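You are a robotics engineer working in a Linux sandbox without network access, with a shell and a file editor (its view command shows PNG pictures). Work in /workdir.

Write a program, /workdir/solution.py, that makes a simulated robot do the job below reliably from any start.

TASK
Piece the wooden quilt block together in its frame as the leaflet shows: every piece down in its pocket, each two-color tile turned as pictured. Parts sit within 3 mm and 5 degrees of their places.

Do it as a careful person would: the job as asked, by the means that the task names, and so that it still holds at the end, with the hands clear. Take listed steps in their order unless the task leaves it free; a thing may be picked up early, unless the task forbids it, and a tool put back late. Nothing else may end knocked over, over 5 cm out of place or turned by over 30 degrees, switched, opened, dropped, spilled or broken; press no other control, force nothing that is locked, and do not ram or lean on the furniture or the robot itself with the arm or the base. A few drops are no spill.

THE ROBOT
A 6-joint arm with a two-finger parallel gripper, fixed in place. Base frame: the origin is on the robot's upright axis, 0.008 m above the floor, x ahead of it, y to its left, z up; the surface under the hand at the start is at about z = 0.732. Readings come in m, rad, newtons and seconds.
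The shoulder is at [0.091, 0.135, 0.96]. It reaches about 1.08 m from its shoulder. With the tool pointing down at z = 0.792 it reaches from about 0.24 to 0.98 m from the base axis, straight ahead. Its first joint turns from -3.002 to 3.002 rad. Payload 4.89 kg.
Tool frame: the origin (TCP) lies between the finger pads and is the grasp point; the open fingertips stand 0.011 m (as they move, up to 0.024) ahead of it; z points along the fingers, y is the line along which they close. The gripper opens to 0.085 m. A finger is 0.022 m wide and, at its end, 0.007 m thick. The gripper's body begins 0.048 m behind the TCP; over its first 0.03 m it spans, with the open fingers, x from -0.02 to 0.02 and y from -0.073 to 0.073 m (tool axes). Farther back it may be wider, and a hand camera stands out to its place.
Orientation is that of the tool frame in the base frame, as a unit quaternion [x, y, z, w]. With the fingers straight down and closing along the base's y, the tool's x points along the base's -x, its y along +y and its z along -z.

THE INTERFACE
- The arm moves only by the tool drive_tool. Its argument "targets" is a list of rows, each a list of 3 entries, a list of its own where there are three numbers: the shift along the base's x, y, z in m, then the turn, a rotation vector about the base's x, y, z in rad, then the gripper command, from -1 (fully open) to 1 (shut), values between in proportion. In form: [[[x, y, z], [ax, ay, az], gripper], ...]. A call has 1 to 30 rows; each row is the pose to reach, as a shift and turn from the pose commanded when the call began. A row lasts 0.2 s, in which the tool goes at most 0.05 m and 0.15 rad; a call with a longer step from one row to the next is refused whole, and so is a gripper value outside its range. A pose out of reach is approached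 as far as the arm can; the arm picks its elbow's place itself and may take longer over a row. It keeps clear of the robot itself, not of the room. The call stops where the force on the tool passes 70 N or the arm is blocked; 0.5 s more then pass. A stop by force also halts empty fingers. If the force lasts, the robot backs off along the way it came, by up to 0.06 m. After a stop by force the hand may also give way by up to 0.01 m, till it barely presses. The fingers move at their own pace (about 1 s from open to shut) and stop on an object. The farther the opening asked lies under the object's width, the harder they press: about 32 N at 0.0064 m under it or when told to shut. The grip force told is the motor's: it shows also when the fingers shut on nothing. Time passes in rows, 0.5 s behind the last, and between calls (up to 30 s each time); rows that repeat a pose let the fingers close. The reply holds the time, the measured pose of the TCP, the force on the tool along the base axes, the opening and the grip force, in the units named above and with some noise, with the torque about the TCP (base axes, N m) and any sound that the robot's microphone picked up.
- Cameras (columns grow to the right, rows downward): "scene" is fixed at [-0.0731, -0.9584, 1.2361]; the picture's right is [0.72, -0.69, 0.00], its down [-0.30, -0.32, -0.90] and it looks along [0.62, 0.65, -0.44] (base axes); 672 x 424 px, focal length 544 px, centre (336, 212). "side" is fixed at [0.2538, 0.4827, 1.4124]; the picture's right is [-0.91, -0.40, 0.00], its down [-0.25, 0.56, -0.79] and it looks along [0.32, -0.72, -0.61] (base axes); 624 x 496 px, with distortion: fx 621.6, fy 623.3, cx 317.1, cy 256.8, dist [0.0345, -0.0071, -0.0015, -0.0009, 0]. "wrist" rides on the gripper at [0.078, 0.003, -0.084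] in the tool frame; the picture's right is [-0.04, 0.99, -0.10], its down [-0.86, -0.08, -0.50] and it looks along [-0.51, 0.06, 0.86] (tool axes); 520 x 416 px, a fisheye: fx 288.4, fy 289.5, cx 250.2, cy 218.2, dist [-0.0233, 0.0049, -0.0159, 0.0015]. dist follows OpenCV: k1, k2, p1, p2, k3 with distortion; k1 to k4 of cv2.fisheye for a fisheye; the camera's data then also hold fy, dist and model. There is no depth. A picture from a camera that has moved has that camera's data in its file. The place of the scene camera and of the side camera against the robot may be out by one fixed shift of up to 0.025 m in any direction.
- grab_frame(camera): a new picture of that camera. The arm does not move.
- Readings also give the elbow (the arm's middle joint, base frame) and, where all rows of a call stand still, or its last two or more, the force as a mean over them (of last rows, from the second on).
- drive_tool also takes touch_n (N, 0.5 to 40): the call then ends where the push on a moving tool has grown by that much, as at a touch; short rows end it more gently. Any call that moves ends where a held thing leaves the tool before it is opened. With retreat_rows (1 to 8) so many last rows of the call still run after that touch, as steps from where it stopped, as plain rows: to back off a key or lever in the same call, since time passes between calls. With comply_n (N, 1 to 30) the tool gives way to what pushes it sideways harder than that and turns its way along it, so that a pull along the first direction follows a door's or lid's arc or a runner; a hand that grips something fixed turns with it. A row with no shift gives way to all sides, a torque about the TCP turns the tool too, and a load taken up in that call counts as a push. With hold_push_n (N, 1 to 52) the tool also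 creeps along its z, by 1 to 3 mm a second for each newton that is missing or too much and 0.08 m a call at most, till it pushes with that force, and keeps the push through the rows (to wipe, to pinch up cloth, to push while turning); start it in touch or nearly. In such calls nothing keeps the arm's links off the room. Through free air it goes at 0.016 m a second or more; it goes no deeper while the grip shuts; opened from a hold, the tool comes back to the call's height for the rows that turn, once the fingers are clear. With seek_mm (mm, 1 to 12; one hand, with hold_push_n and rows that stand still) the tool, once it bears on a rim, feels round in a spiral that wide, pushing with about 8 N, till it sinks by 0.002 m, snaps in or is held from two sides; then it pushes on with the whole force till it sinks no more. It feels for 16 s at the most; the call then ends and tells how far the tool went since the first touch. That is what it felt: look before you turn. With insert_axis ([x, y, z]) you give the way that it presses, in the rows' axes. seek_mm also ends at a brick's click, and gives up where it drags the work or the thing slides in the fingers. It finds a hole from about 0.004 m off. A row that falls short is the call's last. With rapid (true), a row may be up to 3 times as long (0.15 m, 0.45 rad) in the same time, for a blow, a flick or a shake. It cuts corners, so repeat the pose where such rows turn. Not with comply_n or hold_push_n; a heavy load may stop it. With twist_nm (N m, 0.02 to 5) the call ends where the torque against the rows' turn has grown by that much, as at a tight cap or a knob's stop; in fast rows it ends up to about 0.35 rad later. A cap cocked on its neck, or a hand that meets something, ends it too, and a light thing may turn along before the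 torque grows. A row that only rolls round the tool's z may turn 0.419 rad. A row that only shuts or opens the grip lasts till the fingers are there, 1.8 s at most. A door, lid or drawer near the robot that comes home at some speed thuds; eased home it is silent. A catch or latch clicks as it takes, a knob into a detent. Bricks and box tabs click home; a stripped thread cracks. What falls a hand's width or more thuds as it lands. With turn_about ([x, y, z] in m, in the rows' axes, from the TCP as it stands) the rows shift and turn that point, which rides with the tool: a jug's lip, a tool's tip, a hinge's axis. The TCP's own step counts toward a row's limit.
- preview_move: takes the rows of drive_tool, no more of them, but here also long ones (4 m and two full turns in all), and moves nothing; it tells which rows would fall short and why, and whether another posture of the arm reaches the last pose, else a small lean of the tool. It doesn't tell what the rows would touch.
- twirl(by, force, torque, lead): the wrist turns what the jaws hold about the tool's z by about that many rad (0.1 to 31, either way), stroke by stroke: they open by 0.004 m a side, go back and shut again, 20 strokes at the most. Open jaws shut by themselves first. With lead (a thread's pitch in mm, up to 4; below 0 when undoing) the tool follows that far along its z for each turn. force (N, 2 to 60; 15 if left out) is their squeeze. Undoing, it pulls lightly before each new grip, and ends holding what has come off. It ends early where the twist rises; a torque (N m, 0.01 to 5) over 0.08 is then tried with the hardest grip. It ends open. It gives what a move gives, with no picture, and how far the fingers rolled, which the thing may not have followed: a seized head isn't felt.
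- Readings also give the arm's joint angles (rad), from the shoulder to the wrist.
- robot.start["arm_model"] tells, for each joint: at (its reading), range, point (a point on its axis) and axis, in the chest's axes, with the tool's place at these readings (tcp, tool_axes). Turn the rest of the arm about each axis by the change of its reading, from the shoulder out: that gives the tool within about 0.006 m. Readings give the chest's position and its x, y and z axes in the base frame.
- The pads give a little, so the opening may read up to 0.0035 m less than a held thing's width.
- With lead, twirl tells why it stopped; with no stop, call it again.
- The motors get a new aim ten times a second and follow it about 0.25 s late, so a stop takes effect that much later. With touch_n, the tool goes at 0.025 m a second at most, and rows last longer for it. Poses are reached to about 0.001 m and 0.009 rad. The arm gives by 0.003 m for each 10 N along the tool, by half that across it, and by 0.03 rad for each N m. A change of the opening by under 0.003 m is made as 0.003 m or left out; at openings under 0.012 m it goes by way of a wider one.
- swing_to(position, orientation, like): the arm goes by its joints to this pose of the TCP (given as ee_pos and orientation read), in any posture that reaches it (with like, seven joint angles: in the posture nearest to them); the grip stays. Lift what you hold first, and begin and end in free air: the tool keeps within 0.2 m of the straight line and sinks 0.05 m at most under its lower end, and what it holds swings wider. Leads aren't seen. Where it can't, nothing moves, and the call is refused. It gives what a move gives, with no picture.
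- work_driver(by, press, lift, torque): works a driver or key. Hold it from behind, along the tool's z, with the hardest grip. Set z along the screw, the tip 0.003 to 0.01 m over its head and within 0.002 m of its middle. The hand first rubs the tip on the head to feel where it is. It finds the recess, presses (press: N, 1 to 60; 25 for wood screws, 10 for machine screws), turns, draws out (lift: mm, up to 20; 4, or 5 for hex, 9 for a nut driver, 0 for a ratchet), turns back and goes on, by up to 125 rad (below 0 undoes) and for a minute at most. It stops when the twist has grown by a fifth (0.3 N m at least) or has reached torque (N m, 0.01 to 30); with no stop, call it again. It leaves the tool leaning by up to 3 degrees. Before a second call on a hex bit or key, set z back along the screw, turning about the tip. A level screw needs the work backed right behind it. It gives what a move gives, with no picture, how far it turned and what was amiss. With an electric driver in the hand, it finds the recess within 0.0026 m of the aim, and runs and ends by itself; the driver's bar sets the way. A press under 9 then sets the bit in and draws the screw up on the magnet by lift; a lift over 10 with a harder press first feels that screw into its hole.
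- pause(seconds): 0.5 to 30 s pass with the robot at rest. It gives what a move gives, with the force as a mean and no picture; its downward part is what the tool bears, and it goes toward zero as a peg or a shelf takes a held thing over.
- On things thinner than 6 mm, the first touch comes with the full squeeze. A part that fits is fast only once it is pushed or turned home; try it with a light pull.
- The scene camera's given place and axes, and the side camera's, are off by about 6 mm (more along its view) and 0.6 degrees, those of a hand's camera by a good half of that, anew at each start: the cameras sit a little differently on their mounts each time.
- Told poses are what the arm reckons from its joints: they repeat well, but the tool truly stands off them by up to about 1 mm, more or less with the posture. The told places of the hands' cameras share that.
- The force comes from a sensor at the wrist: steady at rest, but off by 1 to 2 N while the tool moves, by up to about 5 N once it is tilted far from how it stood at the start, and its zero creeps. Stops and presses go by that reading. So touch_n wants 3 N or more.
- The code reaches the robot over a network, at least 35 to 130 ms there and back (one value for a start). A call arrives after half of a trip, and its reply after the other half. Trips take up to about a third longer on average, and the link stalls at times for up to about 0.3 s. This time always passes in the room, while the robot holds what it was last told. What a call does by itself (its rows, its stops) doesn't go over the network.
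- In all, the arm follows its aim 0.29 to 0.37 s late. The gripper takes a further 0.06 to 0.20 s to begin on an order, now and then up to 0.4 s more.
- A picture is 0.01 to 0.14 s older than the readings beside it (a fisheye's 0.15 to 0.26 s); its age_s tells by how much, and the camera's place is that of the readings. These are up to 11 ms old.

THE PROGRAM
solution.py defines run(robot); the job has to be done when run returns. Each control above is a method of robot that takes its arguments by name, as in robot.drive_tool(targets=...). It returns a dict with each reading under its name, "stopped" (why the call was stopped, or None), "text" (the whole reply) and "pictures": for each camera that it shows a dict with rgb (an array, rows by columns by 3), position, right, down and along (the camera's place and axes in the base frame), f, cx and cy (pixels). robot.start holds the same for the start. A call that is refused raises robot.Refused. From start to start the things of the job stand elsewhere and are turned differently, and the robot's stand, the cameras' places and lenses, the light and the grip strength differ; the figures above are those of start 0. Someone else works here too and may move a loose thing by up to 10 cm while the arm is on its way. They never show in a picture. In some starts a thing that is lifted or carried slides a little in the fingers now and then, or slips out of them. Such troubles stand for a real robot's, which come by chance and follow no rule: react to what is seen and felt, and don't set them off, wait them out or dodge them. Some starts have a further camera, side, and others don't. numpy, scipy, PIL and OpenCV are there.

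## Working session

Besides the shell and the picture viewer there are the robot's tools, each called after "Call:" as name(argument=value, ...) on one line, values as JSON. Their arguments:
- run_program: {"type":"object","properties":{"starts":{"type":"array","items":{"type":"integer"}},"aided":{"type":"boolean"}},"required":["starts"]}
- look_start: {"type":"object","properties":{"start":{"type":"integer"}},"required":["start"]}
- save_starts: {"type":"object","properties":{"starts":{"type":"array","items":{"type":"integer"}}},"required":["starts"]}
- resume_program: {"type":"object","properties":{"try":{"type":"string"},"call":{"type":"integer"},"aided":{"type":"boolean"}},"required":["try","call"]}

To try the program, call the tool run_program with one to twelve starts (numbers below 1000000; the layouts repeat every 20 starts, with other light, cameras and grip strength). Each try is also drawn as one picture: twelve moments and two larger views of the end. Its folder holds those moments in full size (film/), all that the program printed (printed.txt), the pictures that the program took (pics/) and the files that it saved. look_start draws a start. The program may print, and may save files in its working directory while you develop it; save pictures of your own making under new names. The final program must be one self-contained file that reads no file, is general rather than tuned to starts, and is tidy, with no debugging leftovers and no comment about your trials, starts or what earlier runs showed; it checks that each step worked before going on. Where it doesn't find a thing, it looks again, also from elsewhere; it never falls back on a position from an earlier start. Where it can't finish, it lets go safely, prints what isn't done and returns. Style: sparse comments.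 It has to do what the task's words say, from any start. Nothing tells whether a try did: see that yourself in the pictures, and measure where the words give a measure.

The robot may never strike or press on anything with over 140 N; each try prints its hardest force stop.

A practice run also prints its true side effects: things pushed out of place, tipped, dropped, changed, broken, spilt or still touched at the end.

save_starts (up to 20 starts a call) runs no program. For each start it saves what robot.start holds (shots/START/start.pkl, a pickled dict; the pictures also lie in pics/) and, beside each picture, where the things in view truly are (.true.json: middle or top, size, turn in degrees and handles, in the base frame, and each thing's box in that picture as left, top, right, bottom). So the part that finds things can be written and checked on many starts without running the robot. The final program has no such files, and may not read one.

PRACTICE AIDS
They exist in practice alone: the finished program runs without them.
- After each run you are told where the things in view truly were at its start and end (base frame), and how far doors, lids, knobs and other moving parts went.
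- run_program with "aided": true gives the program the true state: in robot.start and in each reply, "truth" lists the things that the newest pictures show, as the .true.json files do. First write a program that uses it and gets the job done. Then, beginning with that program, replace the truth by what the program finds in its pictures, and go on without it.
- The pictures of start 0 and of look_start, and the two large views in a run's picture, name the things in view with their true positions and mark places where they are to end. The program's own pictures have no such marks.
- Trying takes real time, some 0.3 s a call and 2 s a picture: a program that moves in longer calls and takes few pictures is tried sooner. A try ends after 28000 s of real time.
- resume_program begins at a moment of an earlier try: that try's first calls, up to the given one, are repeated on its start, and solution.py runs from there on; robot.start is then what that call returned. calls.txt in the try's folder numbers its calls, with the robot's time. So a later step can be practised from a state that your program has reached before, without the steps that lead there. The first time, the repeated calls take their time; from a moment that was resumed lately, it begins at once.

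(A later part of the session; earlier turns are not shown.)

View /tmp/a.png

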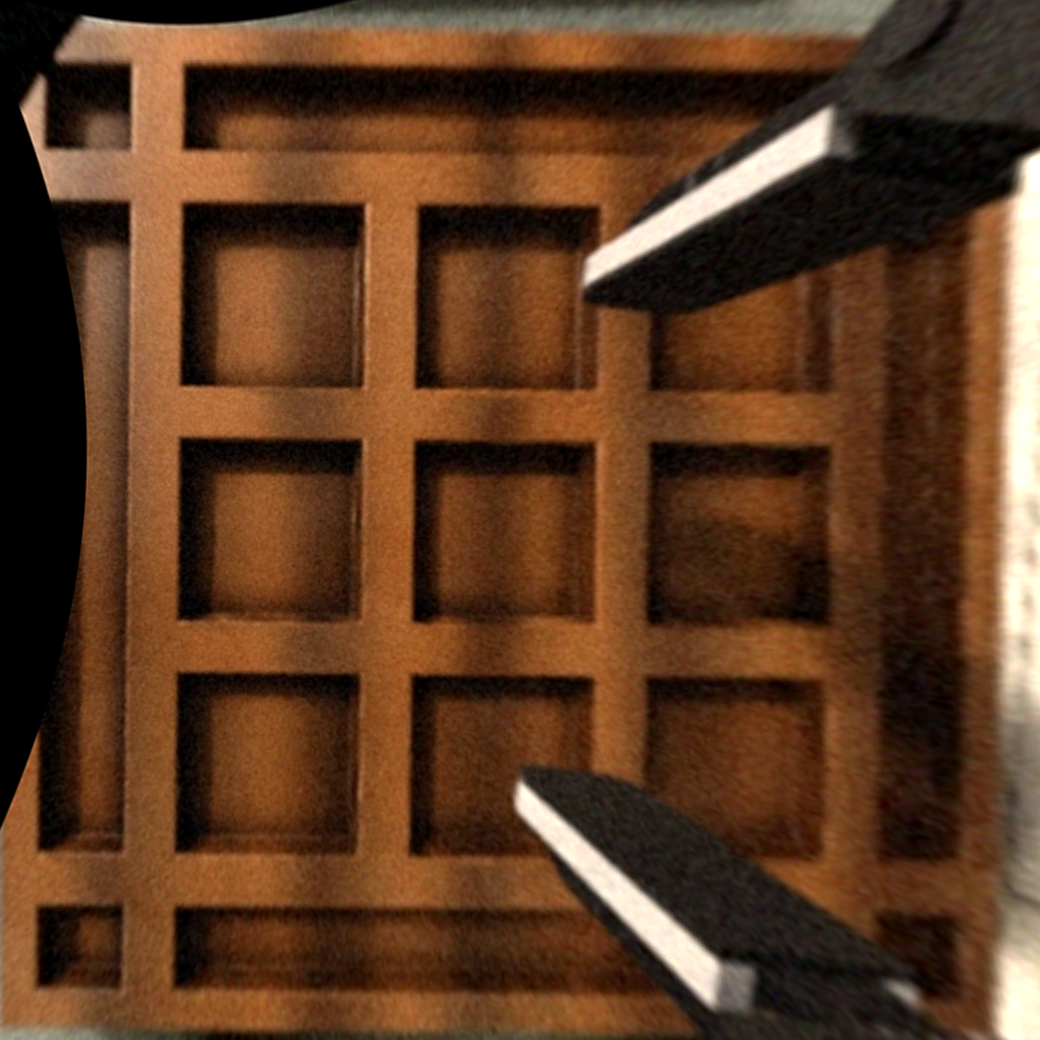

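View /tmp/b.png

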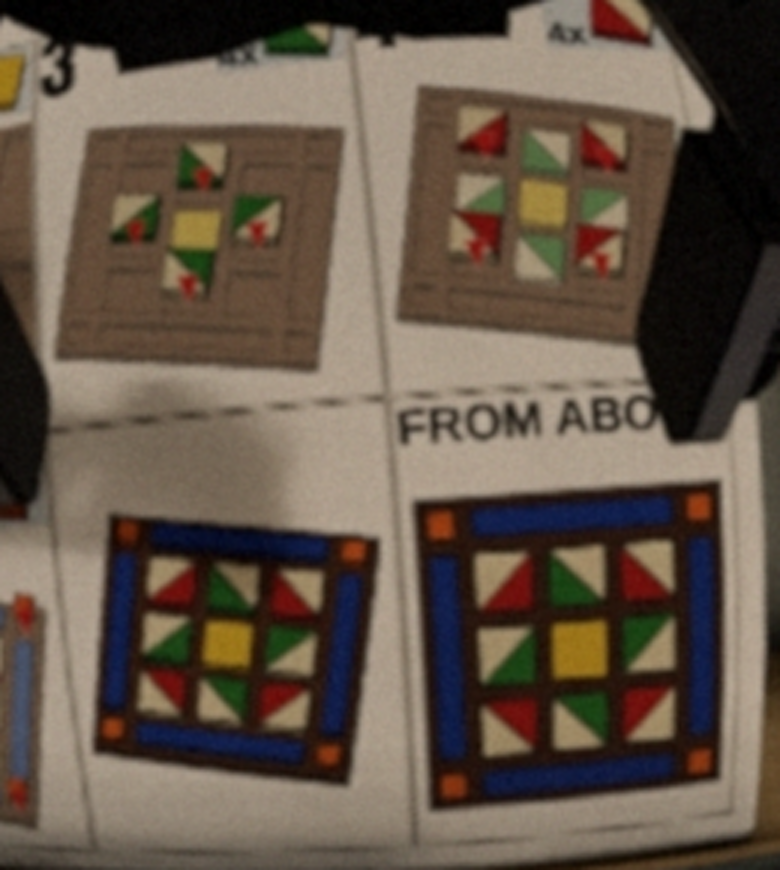

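View /workdir/runs/002_start0/film.png

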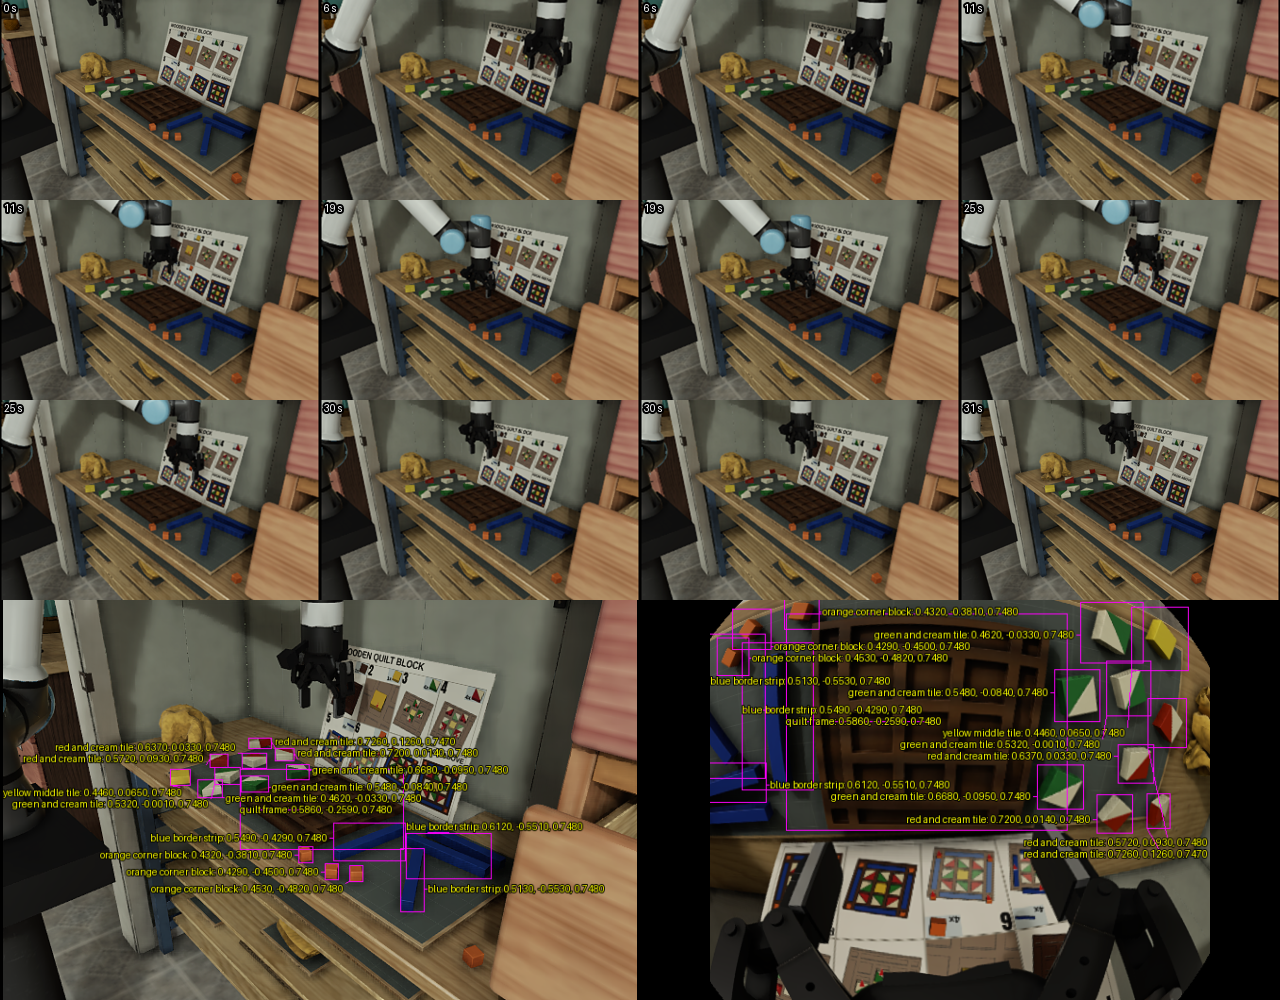

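Call:
save_starts(starts=[20,21,22,23,24,25,26,27,28,29,30,31,32,33,34,35,36,37,38,39])

```text
shots/20: start.pkl, pics/000_scene.true.json, pics/000_wrist.true.json, pics/000_side.true.json
shots/21: start.pkl, pics/000_scene.true.json, pics/000_wrist.true.json, pics/000_side.true.json
shots/22: start.pkl, pics/000_scene.true.json, pics/000_wrist.true.json, pics/000_side.true.json
shots/23: start.pkl, pics/000_scene.true.json, pics/000_wrist.true.json, pics/000_side.true.json
shots/24: start.pkl, pics/000_scene.true.json, pics/000_wrist.true.json, pics/000_side.true.json
shots/25: start.pkl, pics/000_scene.true.json, pics/000_wrist.true.json, pics/000_side.true.json
shots/26: start.pkl, pics/000_scene.true.json, pics/000_wrist.true.json, pics/000_side.true.json
shots/27: start.pkl, pics/000_scene.true.json, pics/000_wrist.true.json, pics/000_side.true.json
shots/28: start.pkl, pics/000_scene.true.json, pics/000_wrist.true.json, pics/000_side.true.json
shots/29: start.pkl, pics/000_scene.true.json, pics/000_wrist.true.json, pics/000_side.true.json
shots/30: start.pkl, pics/000_scene.true.json, pics/000_wrist.true.json, pics/000_side.true.json
shots/31: start.pkl, pics/000_scene.true.json, pics/000_wrist.true.json, pics/000_side.true.json
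shots/32: start.pkl, pics/000_scene.true.json, pics/000_wrist.true.json, pics/000_side.true.json
shots/33: start.pkl, pics/000_scene.true.json, pics/000_wrist.true.json, pics/000_side.true.json
shots/34: start.pkl, pics/000_scene.true.json, pics/000_wrist.true.json, pics/000_side.true.json
shots/35: start.pkl, pics/000_scene.true.json, pics/000_wrist.true.json, pics/000_side.true.json
shots/36: start.pkl, pics/000_scene.true.json, pics/000_wrist.true.json, pics/000_side.true.json
shots/37: start.pkl, pics/000_scene.true.json, pics/000_wrist.true.json, pics/000_side.true.json
shots/38: start.pkl, pics/000_scene.true.json, pics/000_wrist.true.json, pics/000_side.true.json
shots/39: start.pkl, pics/000_scene.true.json, pics/000_wrist.true.json, pics/000_side.true.json
```

```bash
cd /workdir; cat > insp2.py <<'E'
import pickle,json,cv2,numpy as np,glob
rows=[]
for i in range(40):
    s=pickle.load(open(f'shots/{i}/start.pkl','rb'))
    T={}
    for f in glob.glob(f'shots/{i}/pics/*.true.json'):
        for t in json.load(open(f))['things']:
            T[(t['name'],tuple(t['centre']))]=t
    g=lambda n:[t for t in T.values() if n in t['name']]
    F=g('frame')[0]
    rows.append([F['size'][0],F['size'][2],g('tile')[0]['size'][0],g('tile')[0]['size'][2],*g('strip')[0]['size'][:2]])
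    odd=[(t['name'],t['tilt']) for t in T.values() if t['tilt']>18 or (t['tilt'] and 'tile' not in t['name'])]
    if i%20<4 or odd: print(i,list(s['pictures']),F['centre'],F['yaw'],F['size'][0],g('yellow')[0]['centre'],set(tuple(t['size']) for t in g('block')),odd)
R=np.array(rows)
for j in range(1,6):
    print(j,((R[:,j]-.0005)/(R[:,0]+.0005)).max()*248,((R[:,j]+.0005)/(R[:,0]-.0005)).min()*248)
print(R[:,0].min(),R[:,0].max())
ims=[cv2.imread(f'shots/{i}/pics/000_scene.png') for i in range(20,24)]
cv2.imwrite(f'/tmp/a.png',np.vstack([np.hstack(ims[:2]),np.hstack(ims[2:])]))
E
python insp2.py
```

```text
0 ['scene', 'wrist', 'side'] [0.586, -0.259, 0.748] -97.0 0.243 [0.446, 0.065, 0.748] {(0.02, 0.02, 0.019)} []
1 ['scene', 'wrist', 'side'] [0.588, -0.167, 0.751] -93.0 0.24 [0.583, 0.0, 0.751] {(0.019, 0.019, 0.018)} []
2 ['scene', 'wrist', 'side'] [0.508, -0.093, 0.752] -102.0 0.229 [0.529, 0.338, 0.748] {(0.019, 0.019, 0.018)} []
3 ['scene', 'wrist', 'side'] [0.647, -0.146, 0.749] -98.0 0.245 [0.481, 0.135, 0.747] {(0.02, 0.02, 0.019)} []
20 ['scene', 'wrist', 'side'] [0.586, -0.259, 0.748] -97.0 0.243 [0.446, 0.065, 0.748] {(0.02, 0.02, 0.019)} []
21 ['scene', 'wrist', 'side'] [0.588, -0.167, 0.751] -93.0 0.24 [0.583, 0.0, 0.751] {(0.019, 0.019, 0.018)} []
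22 ['scene', 'wrist', 'side'] [0.508, -0.093, 0.752] -102.0 0.229 [0.529, 0.338, 0.748] {(0.019, 0.019, 0.018)} []
23 ['scene', 'wrist', 'side'] [0.647, -0.146, 0.749] -98.0 0.245 [0.481, 0.135, 0.747] {(0.02, 0.02, 0.019)} []
1 18.919587628865976 19.076923076923077
2 43.93142857142857 44.09942638623327
3 18.919587628865976 19.076923076923077
4 159.46450304259636 160.34927234927235
5 19.991285403050107 20.05522682445759
0.229 0.262
```

View /tmp/a.png

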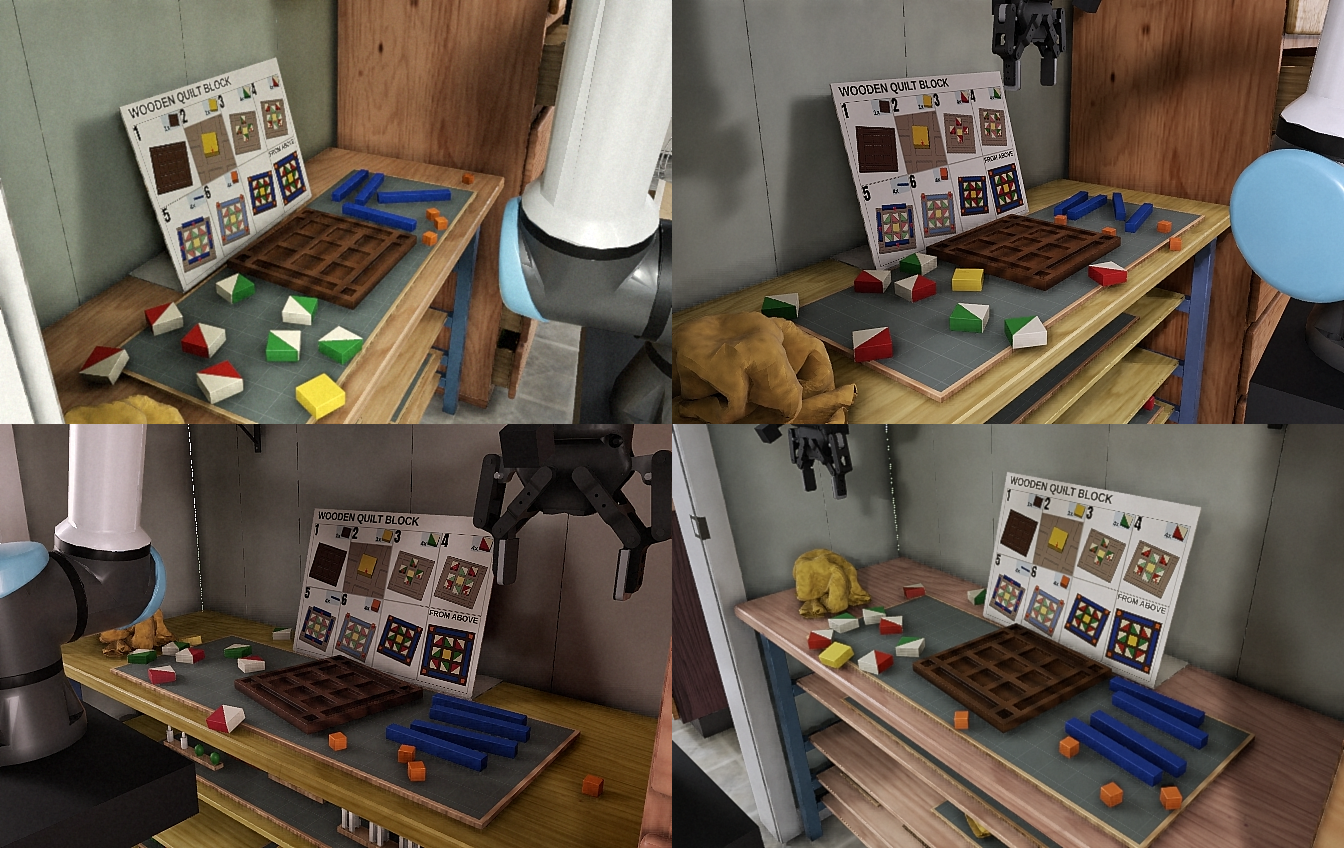

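```bash
cd /workdir; cat > solution.py <<'E'
import numpy as np, pickle
from scipy.spatial.transform import Rotation as Rot
DOWN=Rot.from_quat([0,1,0,0])
def run(robot):
    st=robot.start
    log=[('start',st,st)]
    cur=[np.array(st['ee_pos']),Rot.from_quat(st['orientation']),st]
    def go(p,R,g=-1):
        d=np.array(p)-cur[0]; rv=(R*cur[1].inv()).as_rotvec()
        n=int(max(1,np.ceil(np.linalg.norm(d)/0.045),np.ceil(np.linalg.norm(rv)/0.14)))
        rows=[[list(d*k/n),list(rv*k/n),g] for k in range(1,n+1)]
        r=robot.drive_tool(targets=rows+rows[-1:]*2)
        cur[0]=np.array(p);cur[1]=R;cur[2]=r
        if r['stopped']: print(p,r['stopped'])
        return r
    def shot(tag):
        r=robot.grab_frame(camera='wrist'); log.append((tag,cur[2],r))
    F=[t for t in st['truth'] if t['name']=='quilt frame'][0]
    c=np.array(F['centre']); c[2]=F['foot_top_z'][1]
    Z=lambda a,p=0,r=0:Rot.from_euler('zyx',[a,p,r],degrees=True)*DOWN
    go(c+[-0.06,0,0.22],DOWN); shot('over')
    go(c+[-0.04,0.22,0.18],DOWN); shot('sv')
    go(c+[-0.04,0.40,0.18],DOWN); shot('sv')
    go(c+[0.07,0.32,0.16],DOWN); shot('sv')
    go(c+[-0.04,0,0.12],DOWN); shot('cal')
    go(c+[0,0,0.09],Z(80)); shot('cal')
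    go(c+[0,0,0.09],Z(-80)); shot('cal')
    go(c+[0,0,0.05],DOWN); shot('cal')
    go(c+[0,-0.04,0.09],Z(0,0,25)); shot('cal')
    go(c+[0,0.04,0.09],Z(0,0,-25)); shot('cal')
    go(c+[0.02,0.0,0.20],Z(0,-40)); shot('leaf')
    go(c+[0.04,-0.11,0.14],Z(0,-40)); shot('leaf')
    go(c+[-0.04,-0.20,0.18],DOWN); shot('sv')
    go(c+[-0.04,-0.35,0.18],DOWN); shot('sv')
    go(c+[0.05,-0.30,0.16],DOWN); shot('sv')
    pickle.dump(log,open('log.pkl','wb'))
E
python - <<'E'
import cv2,numpy as np
ims=[cv2.resize(cv2.imread(f'/workdir/shots/{i}/pics/000_{c}.png'),None,fx=1,fy=1) for i,c in((10,'side'),(30,'side'),(11,'side'),(31,'side'))]
cv2.imwrite(f'/tmp/a.png',np.vstack([np.hstack(ims[:2]),np.hstack(ims[2:])]))
E
```

```text
(no output)
```

Call:
run_program(starts=[22,3,5,12,16,19], aided=true)

```text
start 22: the program ran to its end; ended at 39 s after 30 calls; force stops 0; side effects: none; picture: runs/004_start22/film.png
truly, at the start (base frame, m): quilt frame middle [0.508, -0.093, 0.752], turned -102.0 degrees; yellow middle tile middle [0.529, 0.338, 0.748], turned 72.0 degrees; green and cream tile middle [0.542, 0.186, 0.752], turned 21.0 degrees; red and cream tile middle [0.462, 0.238, 0.752], turned 111.0 degrees; blue border strip middle [0.451, -0.345, 0.752], turned 91.0 degrees; orange corner block middle [0.376, -0.238, 0.752], turned -21.0 degrees; green and cream tile middle [0.396, 0.306, 0.752], turned 30.0 degrees; red and cream tile middle [0.509, 0.104, 0.752], turned 159.0 degrees; blue border strip middle [0.496, -0.361, 0.752], turned 102.0 degrees; orange corner block middle [0.408, -0.331, 0.752], turned -70.0 degrees; green and cream tile middle [0.709, 0.234, 0.744], turned -139.0 degrees; red and cream tile middle [0.363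, 0.182, 0.752], turned -21.0 degrees; blue border strip middle [0.556, -0.352, 0.752], turned 97.0 degrees; orange corner block middle [0.38, -0.366, 0.752], turned 137.0 degrees; green and cream tile middle [0.47, 0.299, 0.752], turned 114.0 degrees; red and cream tile middle [0.325, -0.056, 0.749], turned -78.0 degrees
truly, at the end (base frame, m): quilt frame middle [0.508, -0.093, 0.752], turned -102.0 degrees; yellow middle tile middle [0.529, 0.338, 0.748], turned 72.0 degrees; green and cream tile middle [0.542, 0.186, 0.752], turned 21.0 degrees; red and cream tile middle [0.462, 0.238, 0.752], turned 111.0 degrees; blue border strip middle [0.451, -0.345, 0.752], turned 91.0 degrees; orange corner block middle [0.376, -0.238, 0.752], turned -21.0 degrees; green and cream tile middle [0.396, 0.306, 0.752], turned 30.0 degrees; red and cream tile middle [0.509, 0.104, 0.752], turned 159.0 degrees; blue border strip middle [0.496, -0.361, 0.752], turned 102.0 degrees; orange corner block middle [0.408, -0.331, 0.752], turned -70.0 degrees; green and cream tile middle [0.709, 0.234, 0.744], turned -139.0 degrees; red and cream tile middle [0.363, 0.182, 0.752], turned -21.0 degrees; blue border strip middle [0.556, -0.352, 0.752], turned 97.0 degrees; orange corner block middle [0.38, -0.366, 0.752], turned 137.0 degrees; green and cream tile middle [0.47, 0.299, 0.752], turned 114.0 degrees; red and cream tile middle [0.325, -0.056, 0.749], turned -78.0 degrees

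start 3: the program ran to its end; ended at 37 s after 30 calls; force stops 0; side effects: none; picture: runs/004_start3/film.png
truly, at the start (base frame, m): quilt frame middle [0.647, -0.146, 0.749], turned -98.0 degrees; yellow middle tile middle [0.481, 0.135, 0.747], turned -172.0 degrees; green and cream tile middle [0.632, 0.222, 0.749], turned 149.0 degrees; red and cream tile middle [0.498, 0.21, 0.749], turned -39.0 degrees; blue border strip middle [0.572, -0.395, 0.749], turned 82.0 degrees; orange corner block middle [0.539, -0.348, 0.749], turned -96.0 degrees; green and cream tile middle [0.59, 0.055, 0.749], turned -146.0 degrees; red and cream tile middle [0.625, 0.156, 0.749], turned -41.0 degrees; blue border strip middle [0.61, -0.412, 0.749], turned 80.0 degrees; orange corner block middle [0.487, -0.188, 0.749], turned -138.0 degrees; green and cream tile middle [0.861, 0.136, 0.741], turned 65.0 degrees; red and cream tile middle [0.781, 0.27, 0.746], turned -29.0 degrees; blue border strip middle [0.682, -0.407, 0.749], turned 83.0 degrees; orange corner block middle [0.496, -0.444, 0.749], turned -109.0 degrees; green and cream tile middle [0.568, 0.24, 0.749], turned 177.0 degrees; red and cream tile middle [0.511, 0.056, 0.749], turned 103.0 degrees
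truly, at the end (base frame, m): quilt frame middle [0.647, -0.146, 0.749], turned -98.0 degrees; yellow middle tile middle [0.481, 0.135, 0.747], turned -172.0 degrees; green and cream tile middle [0.632, 0.222, 0.749], turned 149.0 degrees; red and cream tile middle [0.498, 0.21, 0.749], turned -39.0 degrees; blue border strip middle [0.572, -0.395, 0.749], turned 82.0 degrees; orange corner block middle [0.539, -0.348, 0.749], turned -96.0 degrees; green and cream tile middle [0.59, 0.055, 0.749], turned -146.0 degrees; red and cream tile middle [0.625, 0.156, 0.749], turned -41.0 degrees; blue border strip middle [0.61, -0.412, 0.749], turned 80.0 degrees; orange corner block middle [0.487, -0.188, 0.749], turned -138.0 degrees; green and cream tile middle [0.861, 0.136, 0.741], turned 65.0 degrees; red and cream tile middle [0.781, 0.27, 0.746], turned -29.0 degrees; blue border strip middle [0.682, -0.407, 0.749], turned 83.0 degrees; orange corner block middle [0.496, -0.444, 0.749], turned -109.0 degrees; green and cream tile middle [0.568, 0.24, 0.749], turned 177.0 degrees; red and cream tile middle [0.511, 0.056, 0.749], turned 103.0 degrees

start 5: the program ran to its end; ended at 39 s after 30 calls; force stops 0; side effects: none; picture: runs/004_start5/film.png
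truly, at the start (base frame, m): quilt frame middle [0.613, -0.252, 0.753], turned 88.0 degrees; yellow middle tile middle [0.538, -0.049, 0.753], turned 5.0 degrees; green and cream tile middle [0.613, 0.004, 0.753], turned 178.0 degrees; red and cream tile middle [0.616, 0.137, 0.745], turned 125.0 degrees; blue border strip middle [0.535, -0.535, 0.753], turned 80.0 degrees; orange corner block middle [0.733, -0.416, 0.753], turned 61.0 degrees; green and cream tile middle [0.518, 0.129, 0.749], turned -53.0 degrees; red and cream tile middle [0.601, -0.088, 0.753], turned 81.0 degrees; blue border strip middle [0.579, -0.552, 0.753], turned -97.0 degrees; orange corner block middle [0.619, -0.406, 0.753], turned -169.0 degrees; green and cream tile middle [0.802, -0.014, 0.749], turned -71.0 degrees; red and cream tile middle [0.69, 0.011, 0.753], turned -138.0 degrees; blue border strip middle [0.641, -0.518, 0.753], turned -101.0 degrees; orange corner block middle [0.477, -0.494, 0.753], turned -150.0 degrees; green and cream tile middle [0.695, 0.093, 0.753], turned -94.0 degrees; red and cream tile middle [0.701, -0.09, 0.753], turned 78.0 degrees
truly, at the end (base frame, m): quilt frame middle [0.613, -0.252, 0.753], turned 88.0 degrees; yellow middle tile middle [0.538, -0.049, 0.753], turned 5.0 degrees; green and cream tile middle [0.613, 0.004, 0.753], turned 178.0 degrees; red and cream tile middle [0.616, 0.137, 0.745], turned 125.0 degrees; blue border strip middle [0.535, -0.535, 0.753], turned 80.0 degrees; orange corner block middle [0.733, -0.416, 0.753], turned 61.0 degrees; green and cream tile middle [0.518, 0.129, 0.749], turned -53.0 degrees; red and cream tile middle [0.601, -0.088, 0.753], turned 81.0 degrees; blue border strip middle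 [0.579, -0.552, 0.753], turned -97.0 degrees; orange corner block middle [0.619, -0.406, 0.753], turned -169.0 degrees; green and cream tile middle [0.802, -0.014, 0.749], turned -71.0 degrees; red and cream tile middle [0.69, 0.011, 0.753], turned -138.0 degrees; blue border strip middle [0.641, -0.518, 0.753], turned -101.0 degrees; orange corner block middle [0.477, -0.494, 0.753], turned -150.0 degrees; green and cream tile middle [0.695, 0.093, 0.753], turned -94.0 degrees; red and cream tile middle [0.701, -0.09, 0.753], turned 78.0 degrees

start 12: the program ran to its end; ended at 41 s after 30 calls; force stops 0; side effects: none; picture: runs/004_start12/film.png
truly, at the start (base frame, m): quilt frame middle [0.653, -0.282, 0.753], turned -93.0 degrees; yellow middle tile middle [0.688, 0.125, 0.745], turned -172.0 degrees; green and cream tile middle [0.509, 0.081, 0.753], turned 80.0 degrees; red and cream tile middle [0.6, 0.13, 0.745], turned 22.0 degrees; blue border strip middle [0.559, -0.536, 0.753], turned 75.0 degrees; orange corner block middle [0.514, -0.515, 0.753], turned -128.0 degrees; green and cream tile middle [0.628, 0.023, 0.753], turned 74.0 degrees; red and cream tile middle [0.731, 0.016, 0.753], turned 60.0 degrees; blue border strip middle [0.627, -0.512, 0.753], turned -77.0 degrees; orange corner block middle [0.73, -0.438, 0.753], turned -174.0 degrees; green and cream tile middle [0.796, 0.113, 0.749], turned -131.0 degrees; red and cream tile middle [0.528, -0.013, 0.753], turned -122.0 degrees; blue border strip middle [0.684, -0.528, 0.753], turned 91.0 degrees; orange corner block middle [0.505, -0.448, 0.753], turned 56.0 degrees; green and cream tile middle [0.602, -0.102, 0.753], turned 150.0 degrees; red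 and cream tile middle [0.494, -0.133, 0.753], turned -52.0 degrees
truly, at the end (base frame, m): quilt frame middle [0.653, -0.282, 0.753], turned -93.0 degrees; yellow middle tile middle [0.688, 0.125, 0.745], turned -172.0 degrees; green and cream tile middle [0.509, 0.081, 0.753], turned 80.0 degrees; red and cream tile middle [0.6, 0.13, 0.745], turned 22.0 degrees; blue border strip middle [0.559, -0.536, 0.753], turned 75.0 degrees; orange corner block middle [0.514, -0.515, 0.753], turned -128.0 degrees; green and cream tile middle [0.628, 0.023, 0.753], turned 74.0 degrees; red and cream tile middle [0.731, 0.016, 0.753], turned 60.0 degrees; blue border strip middle [0.627, -0.512, 0.753], turned -77.0 degrees; orange corner block middle [0.73, -0.438, 0.753], turned -174.0 degrees; green and cream tile middle [0.796, 0.113, 0.749], turned -131.0 degrees; red and cream tile middle [0.528, -0.013, 0.753], turned -122.0 degrees; blue border strip middle [0.684, -0.528, 0.753], turned 91.0 degrees; orange corner block middle [0.505, -0.448, 0.753], turned 56.0 degrees; green and cream tile middle [0.602, -0.102, 0.753], turned 150.0 degrees; red and cream tile middle [0.494, -0.133, 0.753], turned -52.0 degrees

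start 16: the program ran to its end; ended at 38 s after 30 calls; force stops 0; side effects: none; picture: runs/004_start16/film.png
truly, at the start (base frame, m): quilt frame middle [0.5, -0.255, 0.763], turned -95.0 degrees; yellow middle tile middle [0.567, 0.05, 0.763], turned 52.0 degrees; red and cream tile middle [0.629, 0.016, 0.763], turned -41.0 degrees; green and cream tile middle [0.507, 0.016, 0.763], turned 20.0 degrees; blue border strip middle [0.341, -0.466, 0.763], turned -49.0 degrees; orange corner block middle [0.331, -0.316, 0.763], turned -56.0 degrees; red and cream tile middle [0.486, -0.053, 0.763], turned 84.0 degrees; green and cream tile middle [0.363, -0.081, 0.763], turned 110.0 degrees; blue border strip middle [0.452, -0.514, 0.763], turned -116.0 degrees; orange corner block middle [0.385, -0.404, 0.763], turned -9.0 degrees; red and cream tile middle [0.357, 0.12, 0.763], turned -176.0 degrees; green and cream tile middle [0.383, 0.036, 0.763], turned 149.0 degrees; blue border strip middle [0.506, -0.538, 0.763], turned 77.0 degrees; orange corner block middle [0.334, -0.352, 0.763], turned 103.0 degrees; red and cream tile middle [0.349, -0.162, 0.763], turned -90.0 degrees; green and cream tile middle [0.508, 0.154, 0.761], turned -19.0 degrees
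truly, at the end (base frame, m): quilt frame middle [0.5, -0.255, 0.763], turned -95.0 degrees; yellow middle tile middle [0.567, 0.05, 0.763], turned 52.0 degrees; red and cream tile middle [0.629, 0.016, 0.763], turned -41.0 degrees; green and cream tile middle [0.507, 0.016, 0.763], turned 20.0 degrees; blue border strip middle [0.341, -0.466, 0.763], turned -49.0 degrees; orange corner block middle [0.331, -0.316, 0.763], turned -56.0 degrees; red and cream tile middle [0.486, -0.053, 0.763], turned 84.0 degrees; green and cream tile middle [0.363, -0.081, 0.763], turned 110.0 degrees; blue border strip middle [0.452, -0.514, 0.763], turned -116.0 degrees; orange corner block middle [0.385, -0.404, 0.763], turned -9.0 degrees; red and cream tile middle [0.357, 0.12, 0.763], turned -176.0 degrees; green and cream tile middle [0.383, 0.036, 0.763], turned 149.0 degrees; blue border strip middle [0.506, -0.538, 0.763], turned 77.0 degrees; orange corner block middle [0.334, -0.352, 0.763], turned 103.0 degrees; red and cream tile middle [0.349, -0.162, 0.763], turned -90.0 degrees; green and cream tile middle [0.508, 0.154, 0.761], turned -19.0 degrees

start 19: the program ran to its end; ended at 40 s after 30 calls; force stops 0; side effects: none; picture: runs/004_start19/film.png
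truly, at the start (base frame, m): quilt frame middle [0.548, -0.191, 0.748], turned -84.0 degrees; yellow middle tile middle [0.501, 0.151, 0.748], turned 94.0 degrees; green and cream tile middle [0.351, 0.089, 0.748], turned -118.0 degrees; red and cream tile middle [0.44, 0.027, 0.748], turned 1.0 degrees; blue border strip middle [0.491, -0.455, 0.748], turned 94.0 degrees; orange corner block middle [0.439, -0.389, 0.748], turned 3.0 degrees; green and cream tile middle [0.356, 0.206, 0.745], turned 0.0 degrees; red and cream tile middle [0.534, 0.0, 0.748], turned 5.0 degrees; blue border strip middle [0.534, -0.45, 0.748], turned 87.0 degrees; orange corner block middle [0.589, -0.363, 0.748], turned 88.0 degrees; green and cream tile middle [0.722, 0.114, 0.74], turned 19.0 degrees; red and cream tile middle [0.426, 0.154, 0.748], turned -67.0 degrees; blue border strip middle [0.604, -0.468, 0.748], turned 93.0 degrees; orange corner block middle [0.406, -0.34, 0.748], turned 105.0 degrees; green and cream tile middle [0.516, 0.218, 0.745], turned -120.0 degrees; red and cream tile middle [0.641, 0.161, 0.748], turned 131.0 degrees
truly, at the end (base frame, m): quilt frame middle [0.548, -0.191, 0.748], turned -84.0 degrees; yellow middle tile middle [0.501, 0.151, 0.748], turned 94.0 degrees; green and cream tile middle [0.351, 0.089, 0.748], turned -118.0 degrees; red and cream tile middle [0.44, 0.027, 0.748], turned 1.0 degrees; blue border strip middle [0.491, -0.455, 0.748], turned 94.0 degrees; orange corner block middle [0.439, -0.389, 0.748], turned 3.0 degrees; green and cream tile middle [0.356, 0.206, 0.745], turned 0.0 degrees; red and cream tile middle [0.534, 0.0, 0.748], turned 5.0 degrees; blue border strip middle [0.534, -0.45, 0.748],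 turned 87.0 degrees; orange corner block middle [0.589, -0.363, 0.748], turned 88.0 degrees; green and cream tile middle [0.722, 0.114, 0.74], turned 19.0 degrees; red and cream tile middle [0.426, 0.154, 0.748], turned -67.0 degrees; blue border strip middle [0.604, -0.468, 0.748], turned 93.0 degrees; orange corner block middle [0.406, -0.34, 0.748], turned 105.0 degrees; green and cream tile middle [0.516, 0.218, 0.745], turned -120.0 degrees; red and cream tile middle [0.641, 0.161, 0.748], turned 131.0 degrees
```

```bash
cd /workdir; python - <<'E'
import pickle,cv2,numpy as np
A=[];B=[]
for s in (22,3,5,12,16,19):
    L=pickle.load(open(f'runs/004_start{s}/log.pkl','rb'))
    im=[l[2]['pictures']['wrist']['rgb'][...,::-1] for l in L]
    A.append(im[4]);B.append(im[12])
cv2.imwrite('/tmp/a.png',np.vstack([np.hstack(A[:3]),np.hstack(A[3:])]))
cv2.imwrite('/tmp/b.png',np.vstack([np.hstack(B[:3]),np.hstack(B[3:])]))
E
```

```text
(no output)
```

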